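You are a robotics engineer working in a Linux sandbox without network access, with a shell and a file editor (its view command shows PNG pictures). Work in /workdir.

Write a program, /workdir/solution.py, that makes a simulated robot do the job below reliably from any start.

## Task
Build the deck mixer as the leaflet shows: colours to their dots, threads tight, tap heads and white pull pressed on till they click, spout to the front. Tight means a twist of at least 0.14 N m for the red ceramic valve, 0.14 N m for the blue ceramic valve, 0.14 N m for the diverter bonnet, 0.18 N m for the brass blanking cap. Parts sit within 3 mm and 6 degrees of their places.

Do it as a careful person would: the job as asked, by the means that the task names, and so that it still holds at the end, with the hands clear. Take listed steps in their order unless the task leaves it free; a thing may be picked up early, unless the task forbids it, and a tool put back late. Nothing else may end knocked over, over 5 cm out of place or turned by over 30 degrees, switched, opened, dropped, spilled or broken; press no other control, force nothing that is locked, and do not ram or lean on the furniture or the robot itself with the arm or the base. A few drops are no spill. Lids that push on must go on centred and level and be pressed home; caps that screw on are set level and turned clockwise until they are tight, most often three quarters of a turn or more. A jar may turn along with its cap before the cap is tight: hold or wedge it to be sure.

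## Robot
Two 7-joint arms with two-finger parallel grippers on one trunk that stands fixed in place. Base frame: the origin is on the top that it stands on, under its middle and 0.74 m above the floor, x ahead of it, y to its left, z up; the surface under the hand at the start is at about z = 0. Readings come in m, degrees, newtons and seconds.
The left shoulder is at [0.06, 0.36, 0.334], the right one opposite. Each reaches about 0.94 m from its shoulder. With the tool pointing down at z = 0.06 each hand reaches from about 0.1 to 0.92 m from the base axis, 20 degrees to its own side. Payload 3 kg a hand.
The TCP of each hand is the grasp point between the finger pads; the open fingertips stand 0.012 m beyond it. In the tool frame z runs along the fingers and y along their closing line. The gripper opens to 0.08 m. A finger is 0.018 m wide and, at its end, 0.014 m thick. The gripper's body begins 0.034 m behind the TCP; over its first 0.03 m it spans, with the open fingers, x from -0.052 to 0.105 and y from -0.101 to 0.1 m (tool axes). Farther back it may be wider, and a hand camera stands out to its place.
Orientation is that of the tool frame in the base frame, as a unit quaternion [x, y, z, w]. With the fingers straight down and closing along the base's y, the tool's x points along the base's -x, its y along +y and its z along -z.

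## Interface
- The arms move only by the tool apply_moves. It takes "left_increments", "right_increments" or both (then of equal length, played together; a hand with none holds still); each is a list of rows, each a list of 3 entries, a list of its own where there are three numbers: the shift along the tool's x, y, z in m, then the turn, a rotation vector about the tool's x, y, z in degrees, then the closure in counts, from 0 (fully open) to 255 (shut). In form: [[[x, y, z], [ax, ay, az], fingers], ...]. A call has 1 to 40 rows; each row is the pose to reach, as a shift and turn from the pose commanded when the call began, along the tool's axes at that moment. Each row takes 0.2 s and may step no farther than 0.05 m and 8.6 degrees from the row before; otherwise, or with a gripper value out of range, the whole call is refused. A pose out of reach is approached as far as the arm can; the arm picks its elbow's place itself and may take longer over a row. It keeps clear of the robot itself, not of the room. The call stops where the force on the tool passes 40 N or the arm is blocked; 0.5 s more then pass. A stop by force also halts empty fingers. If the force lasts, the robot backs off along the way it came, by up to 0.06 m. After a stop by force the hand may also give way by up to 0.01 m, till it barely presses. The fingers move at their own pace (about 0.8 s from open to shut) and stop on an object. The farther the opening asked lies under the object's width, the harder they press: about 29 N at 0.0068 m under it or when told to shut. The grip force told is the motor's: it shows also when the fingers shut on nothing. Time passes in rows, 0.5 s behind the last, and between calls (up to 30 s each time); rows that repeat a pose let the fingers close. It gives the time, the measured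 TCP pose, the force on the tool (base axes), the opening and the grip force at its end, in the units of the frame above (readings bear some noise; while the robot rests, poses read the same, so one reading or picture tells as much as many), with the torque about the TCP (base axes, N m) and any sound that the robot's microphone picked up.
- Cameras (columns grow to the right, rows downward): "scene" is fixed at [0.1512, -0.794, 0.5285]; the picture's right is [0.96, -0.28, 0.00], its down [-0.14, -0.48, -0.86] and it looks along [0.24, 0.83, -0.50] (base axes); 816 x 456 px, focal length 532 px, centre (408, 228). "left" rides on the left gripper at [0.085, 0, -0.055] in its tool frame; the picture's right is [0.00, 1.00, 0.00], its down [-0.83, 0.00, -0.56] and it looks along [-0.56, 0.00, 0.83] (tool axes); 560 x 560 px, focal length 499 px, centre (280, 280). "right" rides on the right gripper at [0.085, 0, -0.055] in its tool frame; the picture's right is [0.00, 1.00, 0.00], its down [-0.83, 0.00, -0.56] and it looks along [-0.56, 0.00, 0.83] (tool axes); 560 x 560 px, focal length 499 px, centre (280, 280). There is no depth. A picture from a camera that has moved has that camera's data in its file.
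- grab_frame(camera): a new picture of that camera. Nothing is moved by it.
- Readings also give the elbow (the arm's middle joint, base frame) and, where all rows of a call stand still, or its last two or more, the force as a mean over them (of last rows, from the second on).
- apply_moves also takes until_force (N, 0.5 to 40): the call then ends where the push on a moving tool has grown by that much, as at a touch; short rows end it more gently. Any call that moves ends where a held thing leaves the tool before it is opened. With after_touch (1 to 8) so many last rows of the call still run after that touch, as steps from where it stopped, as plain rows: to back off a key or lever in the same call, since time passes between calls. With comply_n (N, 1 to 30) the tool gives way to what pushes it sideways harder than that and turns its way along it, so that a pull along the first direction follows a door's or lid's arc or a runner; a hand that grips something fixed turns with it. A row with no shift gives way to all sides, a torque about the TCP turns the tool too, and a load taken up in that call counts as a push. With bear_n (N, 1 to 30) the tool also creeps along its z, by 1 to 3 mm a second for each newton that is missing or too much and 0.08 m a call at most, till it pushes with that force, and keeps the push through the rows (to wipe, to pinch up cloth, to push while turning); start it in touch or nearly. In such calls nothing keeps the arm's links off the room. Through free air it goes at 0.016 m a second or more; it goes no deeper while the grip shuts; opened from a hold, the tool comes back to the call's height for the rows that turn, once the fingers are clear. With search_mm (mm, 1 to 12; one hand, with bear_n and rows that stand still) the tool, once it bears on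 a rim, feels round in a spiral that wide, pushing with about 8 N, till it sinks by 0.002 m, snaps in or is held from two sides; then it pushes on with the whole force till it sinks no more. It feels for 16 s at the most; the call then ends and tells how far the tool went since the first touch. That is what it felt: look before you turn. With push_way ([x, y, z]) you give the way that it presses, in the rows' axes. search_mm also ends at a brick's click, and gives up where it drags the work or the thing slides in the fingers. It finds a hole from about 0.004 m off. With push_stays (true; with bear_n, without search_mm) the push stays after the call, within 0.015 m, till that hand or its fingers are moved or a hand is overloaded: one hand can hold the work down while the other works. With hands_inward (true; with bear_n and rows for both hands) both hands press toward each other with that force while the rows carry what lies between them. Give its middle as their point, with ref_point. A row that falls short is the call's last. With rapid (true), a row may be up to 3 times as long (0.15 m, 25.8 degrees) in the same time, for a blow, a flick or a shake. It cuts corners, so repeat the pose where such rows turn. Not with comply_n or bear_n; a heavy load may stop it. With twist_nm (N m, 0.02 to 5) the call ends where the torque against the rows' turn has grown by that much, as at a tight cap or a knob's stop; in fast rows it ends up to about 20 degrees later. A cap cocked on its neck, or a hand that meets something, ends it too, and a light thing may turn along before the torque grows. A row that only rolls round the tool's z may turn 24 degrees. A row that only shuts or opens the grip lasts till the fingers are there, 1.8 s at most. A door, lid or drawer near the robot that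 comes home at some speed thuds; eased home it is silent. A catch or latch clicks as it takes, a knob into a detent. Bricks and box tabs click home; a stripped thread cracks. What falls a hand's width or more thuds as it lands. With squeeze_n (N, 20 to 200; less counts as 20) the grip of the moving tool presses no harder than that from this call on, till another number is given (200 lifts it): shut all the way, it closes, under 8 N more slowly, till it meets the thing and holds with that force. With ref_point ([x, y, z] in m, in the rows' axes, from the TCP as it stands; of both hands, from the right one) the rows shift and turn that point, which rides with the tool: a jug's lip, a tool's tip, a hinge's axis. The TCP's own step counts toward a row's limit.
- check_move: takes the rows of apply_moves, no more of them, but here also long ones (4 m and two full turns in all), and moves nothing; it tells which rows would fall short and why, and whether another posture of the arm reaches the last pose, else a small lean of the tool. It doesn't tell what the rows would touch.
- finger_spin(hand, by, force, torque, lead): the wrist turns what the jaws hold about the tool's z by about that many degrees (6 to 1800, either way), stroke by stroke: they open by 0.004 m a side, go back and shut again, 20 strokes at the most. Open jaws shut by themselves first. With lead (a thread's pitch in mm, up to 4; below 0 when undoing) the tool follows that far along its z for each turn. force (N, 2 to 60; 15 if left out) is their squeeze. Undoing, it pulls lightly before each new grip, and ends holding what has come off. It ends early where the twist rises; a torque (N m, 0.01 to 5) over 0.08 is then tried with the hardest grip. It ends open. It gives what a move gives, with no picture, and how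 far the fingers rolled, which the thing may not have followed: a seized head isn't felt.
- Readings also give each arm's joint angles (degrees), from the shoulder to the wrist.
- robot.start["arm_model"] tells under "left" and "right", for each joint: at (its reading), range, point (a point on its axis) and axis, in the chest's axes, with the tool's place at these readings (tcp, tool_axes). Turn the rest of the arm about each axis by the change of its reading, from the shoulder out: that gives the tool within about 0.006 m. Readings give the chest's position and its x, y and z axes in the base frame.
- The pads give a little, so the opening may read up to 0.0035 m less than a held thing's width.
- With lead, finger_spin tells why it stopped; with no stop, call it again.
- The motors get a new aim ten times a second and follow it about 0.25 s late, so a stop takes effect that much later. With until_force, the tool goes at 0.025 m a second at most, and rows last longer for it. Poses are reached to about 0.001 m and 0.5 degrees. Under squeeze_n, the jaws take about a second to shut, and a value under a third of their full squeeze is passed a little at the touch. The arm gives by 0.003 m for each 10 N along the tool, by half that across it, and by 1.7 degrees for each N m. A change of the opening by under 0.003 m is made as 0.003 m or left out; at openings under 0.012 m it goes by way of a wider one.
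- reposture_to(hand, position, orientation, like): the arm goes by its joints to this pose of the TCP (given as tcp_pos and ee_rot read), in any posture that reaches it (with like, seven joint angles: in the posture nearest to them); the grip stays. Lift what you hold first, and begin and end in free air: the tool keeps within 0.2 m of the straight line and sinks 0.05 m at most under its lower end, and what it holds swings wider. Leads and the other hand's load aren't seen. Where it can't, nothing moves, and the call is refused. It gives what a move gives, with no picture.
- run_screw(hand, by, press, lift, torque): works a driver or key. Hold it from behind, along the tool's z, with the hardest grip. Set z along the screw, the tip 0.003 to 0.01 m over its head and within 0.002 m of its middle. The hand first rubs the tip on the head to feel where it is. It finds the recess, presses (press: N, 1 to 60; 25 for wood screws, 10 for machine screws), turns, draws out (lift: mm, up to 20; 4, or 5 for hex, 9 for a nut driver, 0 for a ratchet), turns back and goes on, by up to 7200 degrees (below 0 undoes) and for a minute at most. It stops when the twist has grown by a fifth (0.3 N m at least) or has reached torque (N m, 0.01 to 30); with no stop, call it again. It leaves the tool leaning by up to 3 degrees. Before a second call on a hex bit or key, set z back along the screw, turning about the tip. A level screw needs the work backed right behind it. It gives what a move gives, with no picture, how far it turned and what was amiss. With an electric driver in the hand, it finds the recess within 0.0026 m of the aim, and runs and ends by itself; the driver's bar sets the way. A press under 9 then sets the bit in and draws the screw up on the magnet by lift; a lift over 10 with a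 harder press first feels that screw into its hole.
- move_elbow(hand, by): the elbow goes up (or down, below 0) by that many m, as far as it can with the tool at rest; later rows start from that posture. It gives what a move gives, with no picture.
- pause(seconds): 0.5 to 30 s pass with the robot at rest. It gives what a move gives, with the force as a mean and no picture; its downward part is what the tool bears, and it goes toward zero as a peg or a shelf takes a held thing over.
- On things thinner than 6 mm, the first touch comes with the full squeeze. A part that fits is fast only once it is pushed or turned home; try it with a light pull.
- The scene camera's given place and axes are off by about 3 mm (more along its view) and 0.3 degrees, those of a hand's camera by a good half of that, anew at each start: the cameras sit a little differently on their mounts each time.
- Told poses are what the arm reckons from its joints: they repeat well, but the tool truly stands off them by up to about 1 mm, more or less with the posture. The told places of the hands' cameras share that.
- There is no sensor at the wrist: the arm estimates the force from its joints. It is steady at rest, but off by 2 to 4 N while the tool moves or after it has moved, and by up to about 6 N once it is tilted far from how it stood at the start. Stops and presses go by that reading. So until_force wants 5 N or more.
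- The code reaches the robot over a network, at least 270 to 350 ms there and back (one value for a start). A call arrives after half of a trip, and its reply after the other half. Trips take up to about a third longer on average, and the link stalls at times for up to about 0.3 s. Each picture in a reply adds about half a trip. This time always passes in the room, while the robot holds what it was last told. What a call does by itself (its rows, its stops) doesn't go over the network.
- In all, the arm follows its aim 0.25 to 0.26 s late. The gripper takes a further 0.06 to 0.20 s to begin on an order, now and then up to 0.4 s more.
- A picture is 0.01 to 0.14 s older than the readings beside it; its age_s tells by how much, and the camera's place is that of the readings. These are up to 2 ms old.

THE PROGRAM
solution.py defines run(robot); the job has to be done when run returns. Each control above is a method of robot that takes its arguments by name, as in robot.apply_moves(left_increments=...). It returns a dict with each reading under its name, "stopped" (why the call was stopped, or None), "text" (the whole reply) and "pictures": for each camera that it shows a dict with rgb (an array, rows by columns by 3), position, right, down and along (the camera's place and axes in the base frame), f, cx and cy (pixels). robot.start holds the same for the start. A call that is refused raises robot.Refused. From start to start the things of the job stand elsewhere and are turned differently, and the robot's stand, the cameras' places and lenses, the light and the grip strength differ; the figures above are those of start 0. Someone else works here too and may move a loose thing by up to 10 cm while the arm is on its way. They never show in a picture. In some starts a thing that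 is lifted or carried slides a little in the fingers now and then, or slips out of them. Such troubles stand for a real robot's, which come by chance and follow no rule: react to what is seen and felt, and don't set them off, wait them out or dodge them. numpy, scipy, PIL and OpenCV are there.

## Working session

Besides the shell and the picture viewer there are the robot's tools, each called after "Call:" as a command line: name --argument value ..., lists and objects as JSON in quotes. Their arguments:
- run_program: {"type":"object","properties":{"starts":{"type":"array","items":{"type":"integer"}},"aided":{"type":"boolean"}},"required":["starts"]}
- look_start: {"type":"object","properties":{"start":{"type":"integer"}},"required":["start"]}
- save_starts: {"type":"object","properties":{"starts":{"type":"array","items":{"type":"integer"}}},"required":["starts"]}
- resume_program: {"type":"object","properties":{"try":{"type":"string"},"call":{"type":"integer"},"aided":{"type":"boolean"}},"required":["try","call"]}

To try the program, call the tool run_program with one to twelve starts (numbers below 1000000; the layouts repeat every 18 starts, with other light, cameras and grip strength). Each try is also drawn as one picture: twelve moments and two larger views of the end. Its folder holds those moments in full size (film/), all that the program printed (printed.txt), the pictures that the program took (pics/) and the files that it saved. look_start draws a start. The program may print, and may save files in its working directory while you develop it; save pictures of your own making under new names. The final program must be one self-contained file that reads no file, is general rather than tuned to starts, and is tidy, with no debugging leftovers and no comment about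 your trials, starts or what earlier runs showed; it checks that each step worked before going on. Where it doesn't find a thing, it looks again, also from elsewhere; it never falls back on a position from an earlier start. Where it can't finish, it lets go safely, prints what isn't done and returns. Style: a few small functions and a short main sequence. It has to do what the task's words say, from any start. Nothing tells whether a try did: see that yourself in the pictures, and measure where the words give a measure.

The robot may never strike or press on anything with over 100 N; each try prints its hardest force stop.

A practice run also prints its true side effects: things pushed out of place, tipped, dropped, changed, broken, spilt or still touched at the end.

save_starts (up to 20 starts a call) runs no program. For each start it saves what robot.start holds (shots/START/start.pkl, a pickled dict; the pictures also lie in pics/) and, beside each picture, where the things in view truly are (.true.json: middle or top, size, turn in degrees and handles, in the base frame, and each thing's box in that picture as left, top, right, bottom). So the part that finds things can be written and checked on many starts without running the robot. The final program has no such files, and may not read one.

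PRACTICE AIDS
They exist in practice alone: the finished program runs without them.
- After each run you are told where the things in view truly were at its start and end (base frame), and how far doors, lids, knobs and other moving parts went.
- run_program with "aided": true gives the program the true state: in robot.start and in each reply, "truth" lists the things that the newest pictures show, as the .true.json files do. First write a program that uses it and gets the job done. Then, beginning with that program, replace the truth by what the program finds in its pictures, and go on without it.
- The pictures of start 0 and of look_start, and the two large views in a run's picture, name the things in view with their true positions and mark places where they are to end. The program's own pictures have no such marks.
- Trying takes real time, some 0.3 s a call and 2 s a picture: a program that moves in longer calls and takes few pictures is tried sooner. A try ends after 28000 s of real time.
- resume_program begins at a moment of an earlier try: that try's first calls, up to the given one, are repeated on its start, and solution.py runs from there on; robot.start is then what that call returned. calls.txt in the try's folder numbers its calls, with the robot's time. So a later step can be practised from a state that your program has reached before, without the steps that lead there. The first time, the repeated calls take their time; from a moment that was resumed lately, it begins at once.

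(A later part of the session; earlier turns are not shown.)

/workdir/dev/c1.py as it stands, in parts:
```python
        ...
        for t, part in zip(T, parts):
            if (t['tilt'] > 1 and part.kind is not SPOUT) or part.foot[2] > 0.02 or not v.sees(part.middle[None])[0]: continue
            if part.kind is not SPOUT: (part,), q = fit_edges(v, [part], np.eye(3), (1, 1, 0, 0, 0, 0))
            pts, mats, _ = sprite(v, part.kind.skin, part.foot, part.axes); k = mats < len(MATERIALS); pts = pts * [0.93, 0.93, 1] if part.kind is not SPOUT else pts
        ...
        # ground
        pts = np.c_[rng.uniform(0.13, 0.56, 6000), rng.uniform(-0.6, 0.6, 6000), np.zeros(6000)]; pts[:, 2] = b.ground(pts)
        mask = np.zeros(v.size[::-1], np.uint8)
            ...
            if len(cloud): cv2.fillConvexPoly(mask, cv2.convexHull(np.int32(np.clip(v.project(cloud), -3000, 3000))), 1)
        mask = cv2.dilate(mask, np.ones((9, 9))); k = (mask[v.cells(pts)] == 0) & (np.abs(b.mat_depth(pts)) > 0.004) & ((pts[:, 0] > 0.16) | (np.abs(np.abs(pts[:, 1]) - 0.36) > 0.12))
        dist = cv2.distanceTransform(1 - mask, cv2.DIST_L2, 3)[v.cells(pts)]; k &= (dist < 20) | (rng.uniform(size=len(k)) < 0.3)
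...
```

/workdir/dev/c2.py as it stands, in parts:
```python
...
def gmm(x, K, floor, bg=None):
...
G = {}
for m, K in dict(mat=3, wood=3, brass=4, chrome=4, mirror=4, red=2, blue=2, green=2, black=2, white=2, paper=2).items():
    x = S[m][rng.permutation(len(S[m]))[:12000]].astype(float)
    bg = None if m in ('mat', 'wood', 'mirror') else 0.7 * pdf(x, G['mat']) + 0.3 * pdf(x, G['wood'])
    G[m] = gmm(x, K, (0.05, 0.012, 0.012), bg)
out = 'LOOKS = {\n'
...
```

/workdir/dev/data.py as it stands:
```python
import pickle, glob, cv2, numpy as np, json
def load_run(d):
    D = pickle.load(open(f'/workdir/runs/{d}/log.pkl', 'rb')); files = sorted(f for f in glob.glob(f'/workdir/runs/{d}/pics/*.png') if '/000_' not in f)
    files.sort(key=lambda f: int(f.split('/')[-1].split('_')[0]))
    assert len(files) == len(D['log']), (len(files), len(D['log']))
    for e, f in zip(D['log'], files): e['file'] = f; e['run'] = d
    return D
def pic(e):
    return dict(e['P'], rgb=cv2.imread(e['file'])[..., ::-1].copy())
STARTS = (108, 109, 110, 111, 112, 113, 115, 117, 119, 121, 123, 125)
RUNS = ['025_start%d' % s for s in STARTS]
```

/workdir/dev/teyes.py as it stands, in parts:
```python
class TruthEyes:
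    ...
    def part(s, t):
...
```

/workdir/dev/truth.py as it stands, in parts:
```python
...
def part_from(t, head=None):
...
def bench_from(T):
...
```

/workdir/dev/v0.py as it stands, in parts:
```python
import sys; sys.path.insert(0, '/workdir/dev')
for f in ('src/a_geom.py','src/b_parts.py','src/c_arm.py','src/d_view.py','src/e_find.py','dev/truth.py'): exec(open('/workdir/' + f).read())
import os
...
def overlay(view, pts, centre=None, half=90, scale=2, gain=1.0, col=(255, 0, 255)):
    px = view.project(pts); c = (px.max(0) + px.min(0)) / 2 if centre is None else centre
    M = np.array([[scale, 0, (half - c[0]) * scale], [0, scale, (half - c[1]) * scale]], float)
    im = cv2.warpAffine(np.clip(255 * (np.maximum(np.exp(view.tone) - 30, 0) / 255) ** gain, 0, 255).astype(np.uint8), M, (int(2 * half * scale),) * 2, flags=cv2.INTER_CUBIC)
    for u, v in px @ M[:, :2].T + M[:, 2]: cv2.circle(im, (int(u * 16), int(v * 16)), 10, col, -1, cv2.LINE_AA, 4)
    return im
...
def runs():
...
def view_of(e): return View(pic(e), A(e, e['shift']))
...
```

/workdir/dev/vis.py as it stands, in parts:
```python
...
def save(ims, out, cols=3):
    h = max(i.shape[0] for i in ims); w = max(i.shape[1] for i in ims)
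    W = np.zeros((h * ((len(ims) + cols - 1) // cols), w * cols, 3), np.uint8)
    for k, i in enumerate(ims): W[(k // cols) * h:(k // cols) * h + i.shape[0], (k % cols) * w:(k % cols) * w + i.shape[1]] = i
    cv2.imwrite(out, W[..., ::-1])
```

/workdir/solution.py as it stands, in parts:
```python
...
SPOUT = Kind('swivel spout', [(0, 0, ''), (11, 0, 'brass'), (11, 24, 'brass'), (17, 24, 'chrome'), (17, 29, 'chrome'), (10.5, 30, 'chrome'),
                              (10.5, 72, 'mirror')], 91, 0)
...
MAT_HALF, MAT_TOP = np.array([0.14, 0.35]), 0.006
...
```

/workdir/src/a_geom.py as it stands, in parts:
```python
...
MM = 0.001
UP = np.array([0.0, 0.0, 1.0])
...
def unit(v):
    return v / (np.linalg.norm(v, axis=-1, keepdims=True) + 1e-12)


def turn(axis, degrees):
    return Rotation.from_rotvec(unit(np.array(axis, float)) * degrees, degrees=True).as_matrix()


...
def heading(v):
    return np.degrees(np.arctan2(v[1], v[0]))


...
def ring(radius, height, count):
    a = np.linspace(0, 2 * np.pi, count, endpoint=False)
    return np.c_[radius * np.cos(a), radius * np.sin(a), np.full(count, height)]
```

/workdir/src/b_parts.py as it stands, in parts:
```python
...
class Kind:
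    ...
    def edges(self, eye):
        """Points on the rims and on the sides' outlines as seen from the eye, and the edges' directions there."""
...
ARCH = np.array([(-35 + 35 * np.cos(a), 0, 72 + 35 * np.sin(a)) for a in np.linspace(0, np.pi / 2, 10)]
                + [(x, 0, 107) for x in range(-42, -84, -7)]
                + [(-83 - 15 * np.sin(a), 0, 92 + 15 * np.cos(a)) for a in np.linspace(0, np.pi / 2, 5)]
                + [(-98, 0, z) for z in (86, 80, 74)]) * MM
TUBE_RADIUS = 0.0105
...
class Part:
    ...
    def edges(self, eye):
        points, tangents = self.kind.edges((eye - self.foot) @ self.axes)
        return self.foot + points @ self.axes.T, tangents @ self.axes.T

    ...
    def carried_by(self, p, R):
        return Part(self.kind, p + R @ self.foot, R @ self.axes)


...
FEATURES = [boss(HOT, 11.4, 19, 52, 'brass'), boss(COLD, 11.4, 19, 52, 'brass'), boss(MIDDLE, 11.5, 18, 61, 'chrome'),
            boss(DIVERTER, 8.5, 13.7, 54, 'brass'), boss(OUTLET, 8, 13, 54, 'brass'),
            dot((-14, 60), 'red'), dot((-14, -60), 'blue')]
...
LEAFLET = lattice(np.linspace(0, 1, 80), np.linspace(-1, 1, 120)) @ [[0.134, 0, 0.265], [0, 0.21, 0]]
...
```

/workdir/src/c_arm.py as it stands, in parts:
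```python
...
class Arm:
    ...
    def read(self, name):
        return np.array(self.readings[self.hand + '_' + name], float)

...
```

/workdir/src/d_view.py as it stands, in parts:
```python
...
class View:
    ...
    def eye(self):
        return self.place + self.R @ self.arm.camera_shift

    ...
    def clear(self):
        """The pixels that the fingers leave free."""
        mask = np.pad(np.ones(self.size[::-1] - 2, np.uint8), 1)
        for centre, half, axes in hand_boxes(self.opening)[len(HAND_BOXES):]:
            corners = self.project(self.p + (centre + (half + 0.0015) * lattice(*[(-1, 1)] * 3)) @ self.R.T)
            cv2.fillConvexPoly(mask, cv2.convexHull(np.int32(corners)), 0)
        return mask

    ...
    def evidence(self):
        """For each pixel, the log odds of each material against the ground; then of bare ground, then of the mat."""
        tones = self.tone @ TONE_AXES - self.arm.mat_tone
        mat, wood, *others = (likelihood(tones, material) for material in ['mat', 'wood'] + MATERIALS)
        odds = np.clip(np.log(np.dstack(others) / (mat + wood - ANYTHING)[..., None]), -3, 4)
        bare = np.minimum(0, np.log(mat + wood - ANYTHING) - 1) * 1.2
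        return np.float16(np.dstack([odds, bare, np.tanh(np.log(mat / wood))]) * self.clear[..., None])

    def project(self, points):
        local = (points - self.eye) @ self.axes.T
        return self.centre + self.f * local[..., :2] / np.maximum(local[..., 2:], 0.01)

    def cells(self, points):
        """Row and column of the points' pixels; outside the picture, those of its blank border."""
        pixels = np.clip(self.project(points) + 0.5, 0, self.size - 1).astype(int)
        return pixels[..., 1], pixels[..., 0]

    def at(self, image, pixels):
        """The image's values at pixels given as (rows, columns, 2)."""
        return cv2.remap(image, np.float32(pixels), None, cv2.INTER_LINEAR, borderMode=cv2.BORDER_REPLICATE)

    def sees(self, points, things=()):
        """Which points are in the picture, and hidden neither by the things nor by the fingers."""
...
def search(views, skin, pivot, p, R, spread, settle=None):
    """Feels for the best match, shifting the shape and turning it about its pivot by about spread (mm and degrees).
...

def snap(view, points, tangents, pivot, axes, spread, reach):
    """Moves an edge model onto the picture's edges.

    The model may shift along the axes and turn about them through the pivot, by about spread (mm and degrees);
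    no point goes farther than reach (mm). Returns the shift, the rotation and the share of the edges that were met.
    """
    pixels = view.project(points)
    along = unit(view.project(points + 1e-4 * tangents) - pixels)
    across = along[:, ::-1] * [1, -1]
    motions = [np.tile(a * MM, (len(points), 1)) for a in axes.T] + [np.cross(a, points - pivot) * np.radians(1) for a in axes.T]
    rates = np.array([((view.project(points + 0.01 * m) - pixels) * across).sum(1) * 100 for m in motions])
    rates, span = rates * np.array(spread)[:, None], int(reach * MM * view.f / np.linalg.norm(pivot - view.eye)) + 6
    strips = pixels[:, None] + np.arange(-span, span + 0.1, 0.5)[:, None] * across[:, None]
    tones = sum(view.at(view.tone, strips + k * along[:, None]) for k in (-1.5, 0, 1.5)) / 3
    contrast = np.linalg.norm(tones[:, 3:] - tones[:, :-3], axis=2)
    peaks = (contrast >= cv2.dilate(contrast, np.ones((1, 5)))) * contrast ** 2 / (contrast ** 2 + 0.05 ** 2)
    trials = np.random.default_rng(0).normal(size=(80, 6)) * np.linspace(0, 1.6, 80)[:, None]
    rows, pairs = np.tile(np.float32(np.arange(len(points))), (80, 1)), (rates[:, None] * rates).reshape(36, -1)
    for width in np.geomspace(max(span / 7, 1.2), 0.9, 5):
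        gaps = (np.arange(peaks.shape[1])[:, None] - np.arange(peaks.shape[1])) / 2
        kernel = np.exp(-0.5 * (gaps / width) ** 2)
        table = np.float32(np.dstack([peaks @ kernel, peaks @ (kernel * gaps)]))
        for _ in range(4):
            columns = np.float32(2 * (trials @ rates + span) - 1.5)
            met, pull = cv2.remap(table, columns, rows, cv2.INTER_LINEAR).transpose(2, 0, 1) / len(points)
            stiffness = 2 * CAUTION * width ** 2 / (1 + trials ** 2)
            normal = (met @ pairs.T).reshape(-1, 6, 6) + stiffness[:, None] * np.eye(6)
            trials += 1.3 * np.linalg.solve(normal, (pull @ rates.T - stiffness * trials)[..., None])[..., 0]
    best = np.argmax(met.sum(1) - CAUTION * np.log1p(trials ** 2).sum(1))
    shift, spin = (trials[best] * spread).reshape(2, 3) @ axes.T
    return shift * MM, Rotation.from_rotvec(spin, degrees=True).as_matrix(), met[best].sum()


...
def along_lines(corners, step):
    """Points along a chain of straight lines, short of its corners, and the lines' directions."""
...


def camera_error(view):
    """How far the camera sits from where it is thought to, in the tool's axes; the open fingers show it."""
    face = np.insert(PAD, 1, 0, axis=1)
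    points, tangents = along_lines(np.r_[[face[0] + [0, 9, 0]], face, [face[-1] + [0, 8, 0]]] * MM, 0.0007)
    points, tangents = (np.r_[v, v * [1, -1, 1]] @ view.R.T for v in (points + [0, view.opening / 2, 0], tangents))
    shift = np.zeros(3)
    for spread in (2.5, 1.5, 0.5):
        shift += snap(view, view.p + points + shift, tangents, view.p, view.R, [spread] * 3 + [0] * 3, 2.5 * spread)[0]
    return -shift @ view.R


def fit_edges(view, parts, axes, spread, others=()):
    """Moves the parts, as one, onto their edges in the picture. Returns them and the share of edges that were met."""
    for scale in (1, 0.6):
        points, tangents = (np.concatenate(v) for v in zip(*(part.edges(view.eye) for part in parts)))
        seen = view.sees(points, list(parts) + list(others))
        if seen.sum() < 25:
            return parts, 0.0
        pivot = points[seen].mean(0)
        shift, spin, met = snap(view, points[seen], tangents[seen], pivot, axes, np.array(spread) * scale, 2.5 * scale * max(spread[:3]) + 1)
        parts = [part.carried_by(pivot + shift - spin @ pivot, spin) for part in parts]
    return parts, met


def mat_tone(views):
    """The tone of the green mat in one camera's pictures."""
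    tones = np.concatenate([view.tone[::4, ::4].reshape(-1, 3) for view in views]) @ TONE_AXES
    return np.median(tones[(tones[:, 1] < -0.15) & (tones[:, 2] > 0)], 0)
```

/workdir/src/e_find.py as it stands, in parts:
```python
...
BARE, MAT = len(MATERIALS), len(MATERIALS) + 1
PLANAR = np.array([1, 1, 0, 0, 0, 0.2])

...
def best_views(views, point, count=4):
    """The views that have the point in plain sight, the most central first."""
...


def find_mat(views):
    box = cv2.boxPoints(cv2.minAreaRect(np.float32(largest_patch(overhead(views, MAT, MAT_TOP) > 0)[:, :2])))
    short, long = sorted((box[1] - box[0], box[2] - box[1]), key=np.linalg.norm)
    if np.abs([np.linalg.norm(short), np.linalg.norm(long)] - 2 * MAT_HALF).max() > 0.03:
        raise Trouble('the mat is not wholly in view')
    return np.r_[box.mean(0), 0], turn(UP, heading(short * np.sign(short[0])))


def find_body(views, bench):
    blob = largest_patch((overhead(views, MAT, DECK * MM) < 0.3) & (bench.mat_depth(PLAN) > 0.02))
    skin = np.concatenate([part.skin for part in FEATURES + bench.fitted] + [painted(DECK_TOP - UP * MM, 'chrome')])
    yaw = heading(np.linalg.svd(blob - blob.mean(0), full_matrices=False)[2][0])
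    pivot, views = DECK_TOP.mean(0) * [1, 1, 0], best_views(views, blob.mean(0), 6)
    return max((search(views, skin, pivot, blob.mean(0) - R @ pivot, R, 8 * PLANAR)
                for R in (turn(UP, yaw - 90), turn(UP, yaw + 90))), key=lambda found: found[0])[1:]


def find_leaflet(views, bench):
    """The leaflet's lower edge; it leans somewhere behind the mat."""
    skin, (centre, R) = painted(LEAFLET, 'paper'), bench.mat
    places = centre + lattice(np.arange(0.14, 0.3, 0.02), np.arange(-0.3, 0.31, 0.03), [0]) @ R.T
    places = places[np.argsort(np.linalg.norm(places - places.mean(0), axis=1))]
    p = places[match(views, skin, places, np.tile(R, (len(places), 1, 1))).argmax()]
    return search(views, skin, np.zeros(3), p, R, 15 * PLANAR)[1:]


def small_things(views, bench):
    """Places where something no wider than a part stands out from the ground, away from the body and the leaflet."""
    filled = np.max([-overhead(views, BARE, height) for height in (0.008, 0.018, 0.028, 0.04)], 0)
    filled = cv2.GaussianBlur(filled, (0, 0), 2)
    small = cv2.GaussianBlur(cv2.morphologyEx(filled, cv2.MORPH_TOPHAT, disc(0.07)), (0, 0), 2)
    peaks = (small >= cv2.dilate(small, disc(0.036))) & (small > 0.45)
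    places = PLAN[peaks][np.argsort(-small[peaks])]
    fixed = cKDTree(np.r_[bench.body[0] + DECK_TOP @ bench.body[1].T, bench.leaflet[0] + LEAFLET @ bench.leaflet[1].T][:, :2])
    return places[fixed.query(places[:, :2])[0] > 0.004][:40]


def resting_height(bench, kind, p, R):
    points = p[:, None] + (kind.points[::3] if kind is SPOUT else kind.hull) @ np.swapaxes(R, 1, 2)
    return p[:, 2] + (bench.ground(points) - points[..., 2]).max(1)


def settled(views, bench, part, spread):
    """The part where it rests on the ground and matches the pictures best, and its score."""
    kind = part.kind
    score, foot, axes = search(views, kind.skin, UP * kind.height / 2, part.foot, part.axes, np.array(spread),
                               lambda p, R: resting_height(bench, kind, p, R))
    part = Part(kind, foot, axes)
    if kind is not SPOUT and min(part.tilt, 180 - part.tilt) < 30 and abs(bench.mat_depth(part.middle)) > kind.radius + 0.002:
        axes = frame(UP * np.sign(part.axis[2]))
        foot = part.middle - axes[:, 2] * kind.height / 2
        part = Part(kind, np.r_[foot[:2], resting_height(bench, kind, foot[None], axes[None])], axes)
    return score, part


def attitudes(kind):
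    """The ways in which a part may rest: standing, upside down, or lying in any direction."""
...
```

View /tmp/a.png

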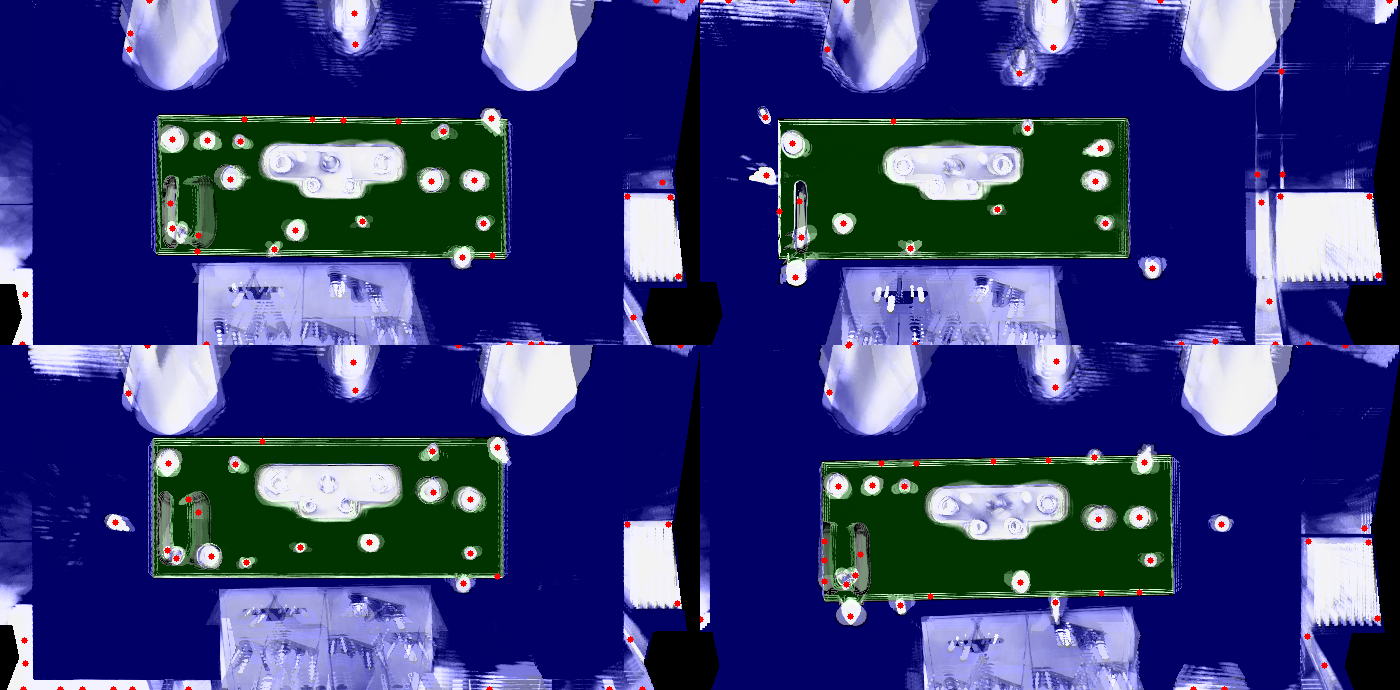

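```bash
cd /workdir; python3 - <<'E'
s=open('src/d_view.py').read()
a=s.index("def snap(view"); b=s.index("    trials = np.random")
s=s[:a]+'''def edge_profiles(view, points, tangents, pivot, axes, span):
    """How fast the edge points move across their edges with each motion, and the picture's edges along those ways."""
    pixels = view.project(points)
    along = unit(view.project(points + 1e-4 * tangents) - pixels)
    across = along[:, ::-1] * [1, -1]
    motions = [a * MM for a in axes.T] + [np.cross(a, points - pivot) * np.radians(1) for a in axes.T]
    rates = np.array([((view.project(points + 0.01 * m) - pixels) * across).sum(1) * 100 for m in motions])
    strips = pixels[:, None] + np.arange(-span, span + 0.1, 0.5)[:, None] * across[:, None]
    tones = sum(view.at(view.tone, strips + k * along[:, None]) for k in (-1.5, 0, 1.5)) / 3
    contrast = np.linalg.norm(tones[:, 3:] - tones[:, :-3], axis=2)
    return rates.T, (contrast >= cv2.dilate(contrast, np.ones((1, 5)))) * contrast ** 2 / (contrast ** 2 + 0.05 ** 2)


def snap(sights, axes, spread):
    """Moves an edge model onto the pictures' edges. Each sight is a view with edge points and their directions.

    The model may shift along the axes and turn about them, by about spread (mm and degrees).
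    Returns the motion as a shift and a rotation, and the share of the edges that were met.
    """
    sights = [sight for sight in sights if len(sight[1]) > 20]
    if not sights:
        return np.zeros(3), np.eye(3), 0.0
    pivot = np.concatenate([points for _, points, _ in sights]).mean(0)
    span = int(max((2.5 * max(spread[:3]) + 1) * MM * view.f / np.linalg.norm(pivot - view.eye) for view, _, _ in sights)) + 6
    rates, peaks = (np.concatenate(v) for v in zip(*(edge_profiles(*sight, pivot, axes, span) for sight in sights)))
    rates = (rates * spread).T
'''+s[b:]
s=s.replace("np.tile(np.float32(np.arange(len(points))), (80, 1))","np.tile(np.float32(np.arange(len(peaks))), (80, 1))").replace(".transpose(2, 0, 1) / len(points)",".transpose(2, 0, 1) / len(peaks)")
s=s.replace("    return shift * MM, Rotation.from_rotvec(spin, degrees=True).as_matrix(), met[best].sum()","    spin = Rotation.from_rotvec(spin, degrees=True).as_matrix()\n    return pivot + shift * MM - spin @ pivot, spin, met[best].sum()")
s=s.replace("snap(view, view.p + points + shift, tangents, view.p, view.R, [spread] * 3 + [0] * 3, 2.5 * spread)[0]","snap([(view, view.p + points + shift, tangents)], view.R, [spread] * 3 + [0] * 3)[0]")
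a=s.index("def fit_edges("); b=s.index("def mat_tone")
s=s[:a]+'''def sight(view, points, tangents, things=()):
    seen = view.sees(points, things)
    return view, points[seen], tangents[seen]


def fit_edges(views, parts, axes, spread, others=()):
    """The motion that takes the parts, as one, onto their edges in the pictures, and the share of edges that it meets."""
    p, R = np.zeros(3), np.eye(3)
    for scale in (1, 0.6):
        moved = [part.carried_by(p, R) for part in parts]
        sights = [sight(view, *map(np.concatenate, zip(*(part.edges(view.eye) for part in moved))), moved + list(others))
                  for view in views]
        shift, spin, met = snap(sights, axes, np.array(spread) * scale)
        p, R = shift + spin @ p, spin @ R
    return p, R, met


'''+s[b:]
open('src/d_view.py','w').write(s)

s=open('src/e_find.py').read()
s=s.replace('''def find_mat(views):''','''def fit_outline(views, corners, p, R):
    """The pose on the bench at which these straight edges lie on the pictures' edges."""
    points, tangents = along_lines(corners, 0.003)
    for spread in (8, 3):
        shift, spin, _ = snap([sight(view, p + points @ R.T, tangents @ R.T) for view in views], np.eye(3), spread * PLANAR)
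        p, R = shift + spin @ p, spin @ R
    return p, R


def find_mat(views):''')
s=s.replace("    return np.r_[box.mean(0), 0], turn(UP, heading(short * np.sign(short[0])))","""    corners = np.array([(1, 1, 1), (1, -1, 1), (-1, -1, 1), (-1, 1, 1), (1, 1, 1)]) * [*MAT_HALF, MAT_TOP]
    return fit_outline(views, corners, np.r_[box.mean(0), 0], turn(UP, heading(short * np.sign(short[0]))))""")
s=s.replace("    return search(views, skin, np.zeros(3), p, R, 15 * PLANAR)[1:]","    return fit_outline(views, LEAFLET[[-120, 0, 119, -1]], *search(views, skin, np.zeros(3), p, R, 15 * PLANAR)[1:])")
s=s.replace('''    return max((search(views, skin, pivot, blob.mean(0) - R @ pivot, R, 8 * PLANAR)
                for R in (turn(UP, yaw - 90), turn(UP, yaw + 90))), key=lambda found: found[0])[1:]
''','''    _, p, R = max((search(views, skin, pivot, blob.mean(0) - R @ pivot, R, 8 * PLANAR)
                   for R in (turn(UP, yaw - 90), turn(UP, yaw + 90))), key=lambda found: found[0])
    shift, spin, _ = fit_edges(views, [part.carried_by(p, R) for part in FEATURES + bench.fitted], np.eye(3), 2 * PLANAR)
    return shift + spin @ p, spin @ R
''')
a=s.index("    fixed = cKDTree("); b=s.index("def resting_height")
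s=s[:a]+'''    fixed = np.r_[bench.body[0] + DECK_TOP @ bench.body[1].T, bench.leaflet[0] + LEAFLET @ bench.leaflet[1].T]
    free = np.all([np.linalg.norm(places[:, :2] - centre, axis=1) > radius for centre, radius in ROBOT_FEET], 0)
    return places[free & (cKDTree(fixed[:, :2]).query(places[:, :2])[0] > 0.004)][:45]


'''+s[b:]
s=s.replace("PLANAR = np","ROBOT_FEET = [((0, 0), 0.045), ((0.04, 0), 0.04), ((0.05, 0.36), 0.08), ((0.05, -0.36), 0.08), ((-0.03, 0.36), 0.1),\n              ((-0.03, -0.36), 0.1)]\nPLANAR = np")
s=s.replace("away from the body and the leaflet","away from the robot, body and leaflet")
s=s.replace('''    return score, part


def attitudes''','''    around = part.middle + ring(np.hypot(kind.radius, kind.height / 2) + 0.012, 0, 40)
    crowding = np.mean([view.evidence[(*view.cells(around), BARE)] for view in views]) / -2.9
    return score * np.interp(crowding, [0.2, 0.45], [1, 0]) * (1 + 0.1 * (part.tilt < 35)), part


def attitudes''')
s=s.replace('"""The part where it rests on the ground and matches the pictures best, and its score."""','"""A score, and the part where it rests and matches the pictures best; it scores more if it stands, and stands free."""')
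open('src/e_find.py','w').write(s)
s=open('dev/c1.py').read()
s=s.replace("(part,), q = fit_edges(v, [part], np.eye(3), (1, 1, 0, 0, 0, 0))","part = part.carried_by(*fit_edges([v], [part], np.eye(3), (1, 1, 0, 0, 0, 0))[:2])")
s=s.replace("(t['tilt'] > 1 and part.kind is not SPOUT)","(t['tilt'] > 17 and part.kind is not SPOUT)")
s=s.replace("rng.uniform(0.13, 0.56, 6000)","rng.uniform(0.09, 0.62, 6000)").replace("rng.uniform(-0.6, 0.6, 6000), np.zeros(6000)]","rng.uniform(-0.6, 0.4, 6000), np.zeros(6000)]").replace("((pts[:, 0] > 0.16) | (np.abs(np.abs(pts[:, 1]) - 0.36) > 0.12))","((pts[:, 0] > 0.17) | (np.abs(np.abs(pts[:, 1]) - 0.36) > 0.13))")
open('dev/c1.py','w').write(s)
s=open('dev/c2.py').read()
s=s.replace("G[m] = gmm(x, K, (0.05, 0.012, 0.012), bg)","""w, mu, sd = gmm(x, K, (0.07, 0.015, 0.015) if m in ('mat', 'wood') else (0.08, 0.025, 0.025), bg)
    if m == 'chrome': w, mu, sd = np.r_[w * 0.75, 0.25], np.r_[mu, [[0.5, 0.17, -0.18]]], np.r_[sd, [[0.3, 0.1, 0.08]]]
    G[m] = w, mu, sd""").replace("chrome=4","chrome=3").replace("wood=3","wood=4")
open('dev/c2.py','w').write(s)
E
export OMP_NUM_THREADS=1 OPENBLAS_NUM_THREADS=1; timeout 250 python3 dev/c1.py | tail -1 && timeout 100 python3 dev/c2.py;  (timeout 350 python3 dev/s1.py 0 1 2 3 4 5 > /tmp/f1.txt 2>&1 & timeout 350 python3 dev/s1.py 6 7 8 9 10 11 > /tmp/f2.txt 2>&1; wait); cat /tmp/f1.txt /tmp/f2.txt
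```

```text
{'brass': 12884, 'chrome': 24789, 'mirror': 12787, 'red': 8076, 'blue': 6889, 'green': 3833, 'black': 9010, 'white': 5760, 'paper': 7649, 'mat': 25841, 'wood': 24899}
LOOKS = {
    'mat': [(3, -16, -4, -5, 16, 4, 2), (3, -12, 10, 0, 18, 6, 2), (94, -1, 0, 0, 11, 3, 2)],
    'wood': [(1, 18, 35, -3, 20, 3, 2), (25, 38, 38, -1, 13, 2, 2), (27, 38, 40, 1, 12, 2, 2), (47, 39, 41, 2, 12, 2, 2)],
    'brass': [(14, -56, 23, 30, 14, 8, 12), (36, -10, 50, 36, 27, 8, 8), (43, 18, 32, 24, 25, 8, 5), (8, 41, 35, 0, 31, 7, 9)],
    'chrome': [(5, 0, 31, -7, 27, 17, 9), (25, 19, 17, -21, 25, 8, 4), (45, 39, 32, -12, 35, 5, 4), (25, 50, 17, -18, 30, 10, 8)],
    'mirror': [(6, -43, -4, -34, 16, 8, 14), (30, -29, 1, -1, 17, 6, 4), (42, 2, 29, -8, 32, 11, 6), (22, 12, 40, 2, 15, 4, 4)],
    'red': [(61, -14, 104, -18, 19, 12, 4), (39, -1, 71, -8, 44, 23, 6)],
    'blue': [(56, -10, 0, -57, 25, 10, 8), (44, 41, 25, -33, 22, 7, 11)],
    'green': [(41, -39, -15, 27, 17, 6, 6), (59, 6, -18, 23, 13, 5, 5)],
    'black': [(20, -63, 13, 8, 25, 18, 14), (80, -59, 27, -15, 23, 5, 4)],
    'white': [(22, 7, 25, -8, 16, 6, 4), (78, 60, 29, -13, 14, 4, 4)],
    'paper': [(11, 0, 32, -11, 16, 4, 4), (89, 44, 33, -10, 15, 3, 3)],

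025_start108 mat [0.7 0. ] 0.3 body [ 1.9 -0.2] 0.2 leaflet [ 2.6 -0.7] 0.3 t 3 seeds 45
    14 sea:1848 sea:1813 val:2258 val:3381 pis:1022 val:1138 bon:3953 !![ 0. -1. -0.] tilt 9/0 cap:4358 shr:7619 shr:7336 hea:5712 hea:6348 pul:2395 spo:11881 !![-482.  876.  -24.] tilt 82/3 t 26
025_start109 mat [0.6 0.4] 0.5 body [ 1.8 -0.2] 0.6 leaflet [ 9.7 -0.7] 0.0 t 3 seeds 45
    14 sea:1860 sea:1769 val:1996 val:3308 pis:1191 val:1113 bon:4208 cap:4757 shr:7606 shr:7253 hea:5324 hea:6018 pul:2329 spo:17780 !![  38. -309.   -5.] tilt 15/3 t 25
025_start110 mat [-0.2 -0.5] -0.1 body [ 1.1 -0. ] -0.2 leaflet [9.1 0.2] 0.2 t 4 seeds 45
    14 sea:1932 sea:1838 val:3078 val:2830 pis:896 val:1255 bon:2326 !![0. 0. 2.] tilt 0/14 cap:4595 shr:7708 !![  82. -188.   -1.] tilt 0/0 shr:7481 hea:5475 hea:6075 pul:2042 !![-1. -1.  2.] tilt 90/0 spo:17034 !![-379. -316.  -25.] tilt 94/3 t 23
025_start111 mat [0.3 0.3] 0.2 body [1.5 0.6] 0.2 leaflet [10.6  2.7] 0.5 t 4 seeds 41
    14 sea:1696 sea:1575 val:3326 val:3092 pis:1218 val:1029 bon:3754 cap:4405 shr:7547 shr:4997 hea:5874 hea:5020 pul:2286 spo:9561 !![ 81. 494. -25.] tilt 93/3 t 23
025_start112 mat [-1.2 -0.2] -0.0 body [ 0.  -0.1] 0.1 leaflet [1.2 0. ] 0.3 t 3 seeds 45
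    6 cap:4608 shr:2693 !![408. 263.  -7.] tilt 180/0 shr:2601 !![290. -61.  -7.] tilt 180/0 hea:4672 hea:1672 !![472. -97.  -6.] tilt 180/0 spo:17732 !![ 182. -300.   -4.] tilt 13/3 t 17
025_start113 mat [-0.  -0.5] 0.1 body [ 1.4 -0.3] 0.1 leaflet [ 9.4 -1. ] 0.4 t 3 seeds 45
    14 sea:1844 sea:1808 val:3413 val:2858 pis:1186 val:1208 bon:4285 cap:4216 shr:7378 shr:7295 hea:5595 hea:6204 pul:2440 spo:15125 !![-478. -320.  -25.] tilt 93/3 t 23
025_start115 mat [-0.1 -0.1] 0.2 body [ 1.5 -0.1] -0.1 leaflet [ 9.  -0.7] 0.2 t 3 seeds 45
    14 sea:1881 sea:1808 val:2878 val:3395 pis:1080 val:1099 bon:4429 cap:4541 shr:7466 shr:5600 !![473. 384.  -3.] tilt 180/9 hea:5682 hea:6188 pul:2390 spo:17564 !![-353. -338.   -5.] tilt 23/3 t 27
025_start117 mat [-1.5 -0.1] -0.1 body [-0.2  0.1] -0.1 leaflet [ 7.7 -0.9] -0.1 t 4 seeds 42
    14 sea:1681 sea:1656 val:3112 val:3243 pis:1203 val:1266 bon:2765 !![ 3. -1. -3.] tilt 1/11 cap:4310 shr:7254 shr:4693 !![ 2. -0.  2.] tilt 20/11 hea:5867 hea:5474 pul:2340 spo:9541 !![ 82. 472. -25.] tilt 92/3 t 23
025_start119 mat [0.9 1.1] -0.0 body [1.9 0.7] -0.1 leaflet [4.4 2. ] -0.8 t 3 seeds 45
    14 sea:1765 sea:1661 val:3310 val:3938 pis:942 val:997 bon:3564 cap:4230 shr:7441 shr:6190 hea:5452 hea:5852 pul:2259 spo:11855 !![ 93. 156. -26.] tilt 96/3 t 24
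025_start121 mat [-1.  -0.1] -0.0 body [ 0.4 -0.1] -0.1 leaflet [ 3.1 -8.5] 0.1 t 3 seeds 41
    14 sea:1690 sea:1621 val:2545 val:3266 pis:1248 val:1121 bon:3815 cap:4377 shr:7146 shr:7111 hea:5963 hea:5358 pul:2387 spo:13675 !![234. 671. -25.] tilt 91/3 t 23
025_start123 mat [-2.  -0.3] 0.4 body [-0.1 -1. ] 0.5 leaflet [ 8.9 -2. ] 0.3 t 3 seeds 45
    14 sea:1842 sea:1813 val:2089 val:3460 pis:1185 val:1137 bon:1820 !![-1. -2.  7.] tilt 52/16 cap:4478 shr:6980 !![-206. -207.    5.] tilt 93/0 shr:6711 hea:5655 hea:6162 pul:2046 !![-2. -0.  2.] tilt 91/0 spo:16912 !![-315. -306.   -5.] tilt 27/3 t 24
025_start125 mat [-0.6 -0.3] 0.1 body [0.8 0.2] 0.0 leaflet [ 2.5 -0.8] 0.2 t 3 seeds 45
    14 sea:1830 sea:957 !![ 1. -0.  3.] tilt 62/32 val:2009 val:2981 pis:436 !![-8. -1. -7.] tilt 89/68 val:1293 bon:4258 cap:4164 shr:7520 shr:6756 !![   7. -313.   -3.] tilt 0/11 hea:5342 hea:5626 pul:2075 !![ 1. -1.  2.] tilt 90/0 spo:15795 !![-275. -294.   -5.] tilt 6/3 t 22
```

```bash
cd /workdir; cat > /tmp/q.py <<'E'
exec(open('/workdir/dev/v0.py').read())
Ds=runs(); ims=[]
for k,i in ((1,1),(1,7),(4,7)):
    D=Ds[k]; T = [t for e in D['log'][:12] for t in e['truth']]; b = bench_from(T); v=view_of(D['log'][i])
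    pts,_=along_lines(LEAFLET[[-120, 0, 119, -1]],0.008); c=min(b.leaflet[0]+LEAFLET[[0,119]]@b.leaflet[1].T,key=lambda p:np.linalg.norm(p-v.eye))
    ims.append(overlay(v,b.leaflet[0]+pts@b.leaflet[1].T,centre=v.project(c)+[0,30],half=90,scale=2.5))
for k,i in ((1,7),(4,7),(11,7),(4,10),(6,8)):
    D=Ds[k]; T = [t for e in D['log'][:12] for t in e['truth']]; v=view_of(D['log'][i]); part=part_from([t for t in T if 'spout' in t['name']][0])
    side=unit(np.cross(np.gradient(ARCH@part.axes.T,axis=0),part.foot+ARCH@part.axes.T-v.eye))*TUBE_RADIUS
    ims.append(overlay(v,np.r_[part.foot+ARCH@part.axes.T+side,part.foot+ARCH@part.axes.T-side,part.foot+ring(0.017,0.029,24)@part.axes.T],half=112,scale=2))
vis.save(ims,'/tmp/a.png',4)
E
python3 /tmp/q.py
```

```text
(no output)
```

View /tmp/a.png

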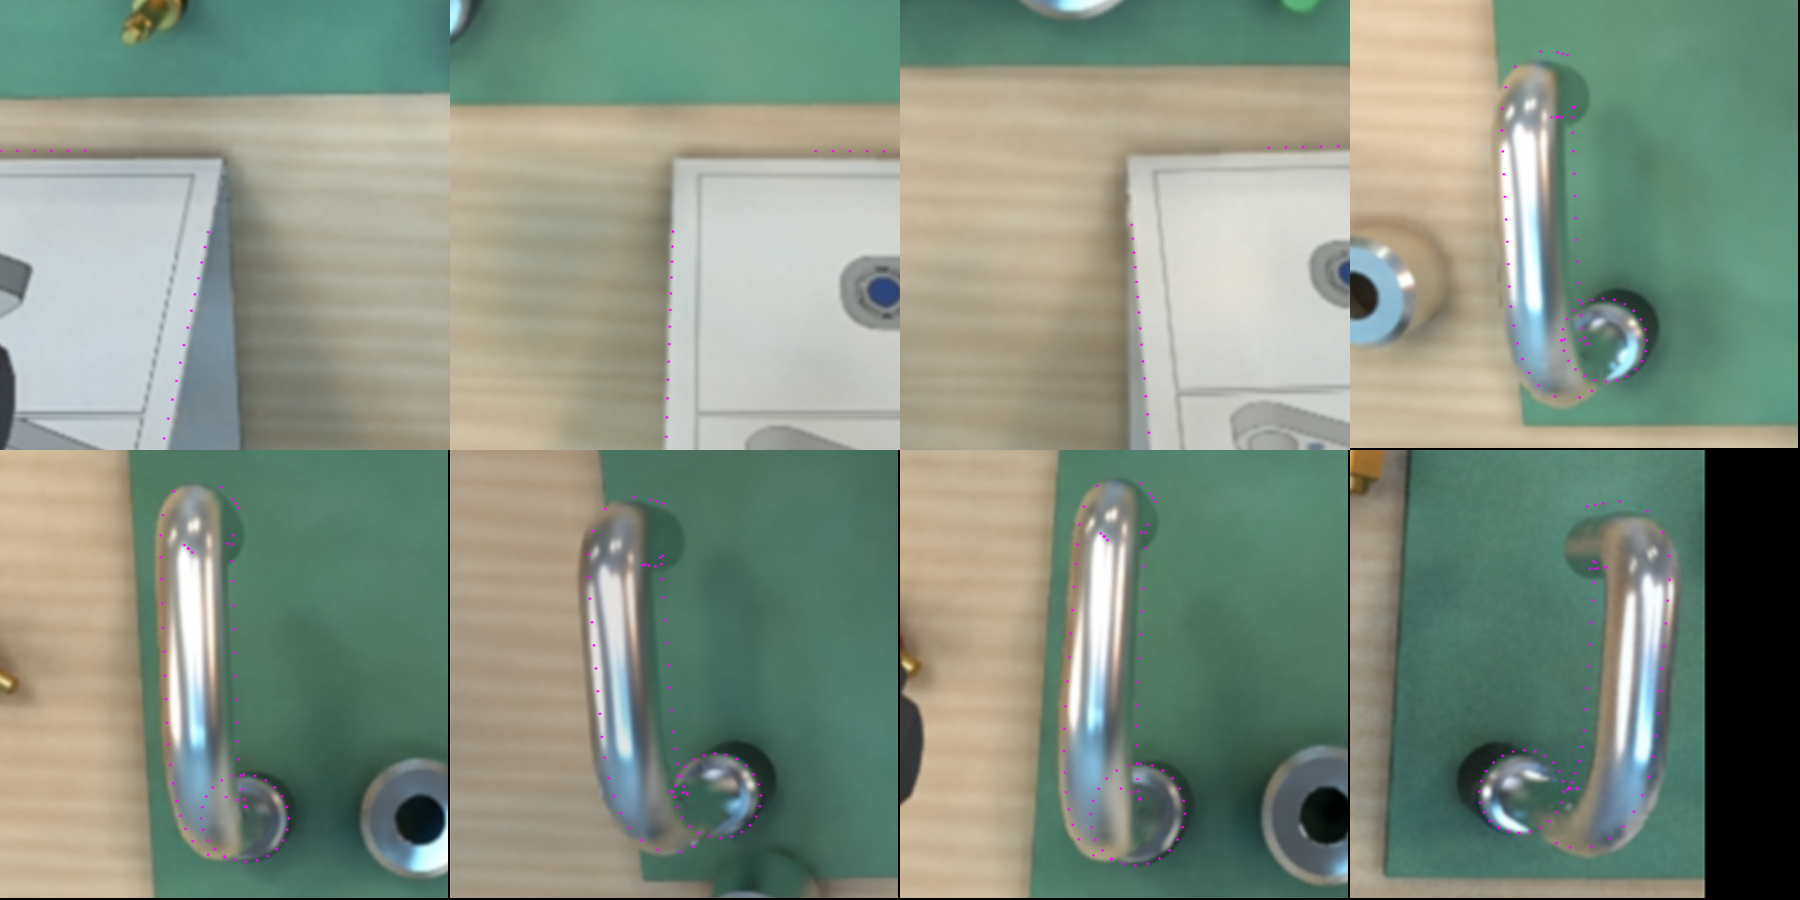

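```bash
cd /workdir; cat > /tmp/q.py <<'E'
exec(open('/workdir/dev/v0.py').read())
from scipy.optimize import minimize
Ds=runs(); V=[]
print([t for e in Ds[0]['log'][:12] for t in e['truth'] if 'spout' in t['name']][0])
for D in Ds:
    T = [t for e in D['log'][:12] for t in e['truth']]; b=bench_from(T); sv=[view_of(e) for e in D['log'][6:12]]
    sh,sp,_=fit_edges(best_views(sv,b.body[0]),[f.carried_by(*b.body) for f in FEATURES],np.eye(3),2*PLANAR); body=(sh+sp@b.body[0],sp@b.body[1])
    foot=body[0]+body[1]@np.array([141.5,-305,6])*MM
    for v in best_views(sv,foot+UP*0.1,3)+[view_of(e) for e in D['log'] if e['tag']=='hover swivel spout'][:1]:
        g=np.sqrt(sum((cv2.Sobel(v.tone,cv2.CV_32F,a,1-a)**2).sum(2) for a in (0,1)))/8; g=g/(g+0.03)
        gx,gy=[cv2.Sobel(v.tone,cv2.CV_32F,a,1-a)/8 for a in (1,0)]
        V.append((v,np.dstack([gx,gy]),foot,body[1]))
def model(x):
    h0,R1,L,R2,end,rt,lean,dx,rc,zc=x; top=h0+R1
    A=np.array([(0,0,z) for z in np.linspace(36,h0,8)[:-1]]+[(-R1+R1*np.cos(a),0,h0+R1*np.sin(a)) for a in np.linspace(0,np.pi/2,16)]+[(u,0,top) for u in np.linspace(-R1,-L+R2,12)[1:-1]]+[(-L+R2-R2*np.sin(a),0,top-R2+R2*np.cos(a)) for a in np.linspace(0,np.pi/2,10)]+[(-L,0,z) for z in np.linspace(top-R2,end,5)[1:]])*MM
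    return A
def pts(x,v,foot,B):
    R=B@turn([0,1,0],-x[6]); f=foot+B[:,0]*x[7]*MM; A=f+model(x)@R.T; t=unit(np.gradient(A,axis=0)); ray=A-v.eye; side=unit(np.cross(t,ray))*x[5]*MM
    P=np.r_[A+side,A-side,f+ring(x[8]*MM,x[9]*MM,24)@R.T]; T=np.r_[t,t,np.cross(UP,ring(1,0,24))@R.T]
    w=unit(v.eye-P); d=A[None]-P[:,None]; al=np.einsum('nkj,nj->nk',d,w); hid=((np.linalg.norm(d-al[...,None]*w[:,None],axis=2)<x[5]*MM-0.0007)&(al>0)).any(1)
    return P,T,~hid
def cost(x,sig):
    s=0
    for v,G,foot,B in V:
        P,T,ok=pts(x,v,foot,B); px=v.project(P); al=unit(v.project(P+1e-4*T)-px); n=al[:,::-1]*[1,-1]; ok&=v.clear[v.cells(P)]>0
        o=np.array([-1,0,1])*sig; q=(px[:,None]+o[:,None]*n[:,None]).astype(np.float32)
        gx,gy=v.at(np.ascontiguousarray(G[0]),q),v.at(np.ascontiguousarray(G[1]),q); g=np.linalg.norm(gx*n[:,None,:1]+gy*n[:,None,1:],axis=2); s+=((g/(g+0.02))@[.27,.46,.27]*ok).sum()
    return -s/len(V)
V=[(v,(np.ascontiguousarray(G[...,:3]),np.ascontiguousarray(G[...,3:])),f,B) for v,G,f,B in V]
x=np.array([84,35,95,15,80,10.,3,0,17,30.])
for sig,st in ((2,2.),(1,1.),(0.5,.5),(.5,.25)):
    for rep in range(2):
        for i in range(10):
            for d in ([np.eye(10)[i]]+([np.eye(10)[0]-np.eye(10)[1]] if i==0 else [])):
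                c=[x+k*st*d*(0.4 if i in(5,6,7,8) else 1) for k in (-2,-1,0,1,2)]; x=min(c,key=lambda y:cost(y,sig))
    print(x,cost(x,sig))
ims=[]
for v,G,foot,B in [V[i] for i in (4,5,7,16,18,19)]:
    P,T,ok=pts(x,v,foot,B); big=np.linalg.norm(v.eye-foot)<0.3; ims.append(overlay(v,P[ok],half=200 if big else 100,scale=1 if big else 2,centre=np.array([280,200]) if big else None))
vis.save(ims,'/tmp/a.png',3)
E
timeout 550 python3 /tmp/q.py
```

```text
{'name': 'swivel spout', 'centre': [0.385, -0.343, 0.068], 'size': [0.032, 0.124, 0.129], 'yaw': -91.0, 'tilt': 3, 'foot_top_z': [0.0, 0.137]}
[76.  39.  93.  23.  82.   7.6  5.4  0.  17.  34. ] -58.83329648769744
[76.  39.  95.  25.  81.   7.6  5.4  0.  17.  34. ] -59.991397606794166
[76.  39.5 95.5 26.5 80.   7.6  5.4  0.  17.  34.5] -60.34774279378273
[76.   39.5  95.5  26.75 80.25  7.6   5.4   0.1  17.   34.25] -60.35357263160497
```

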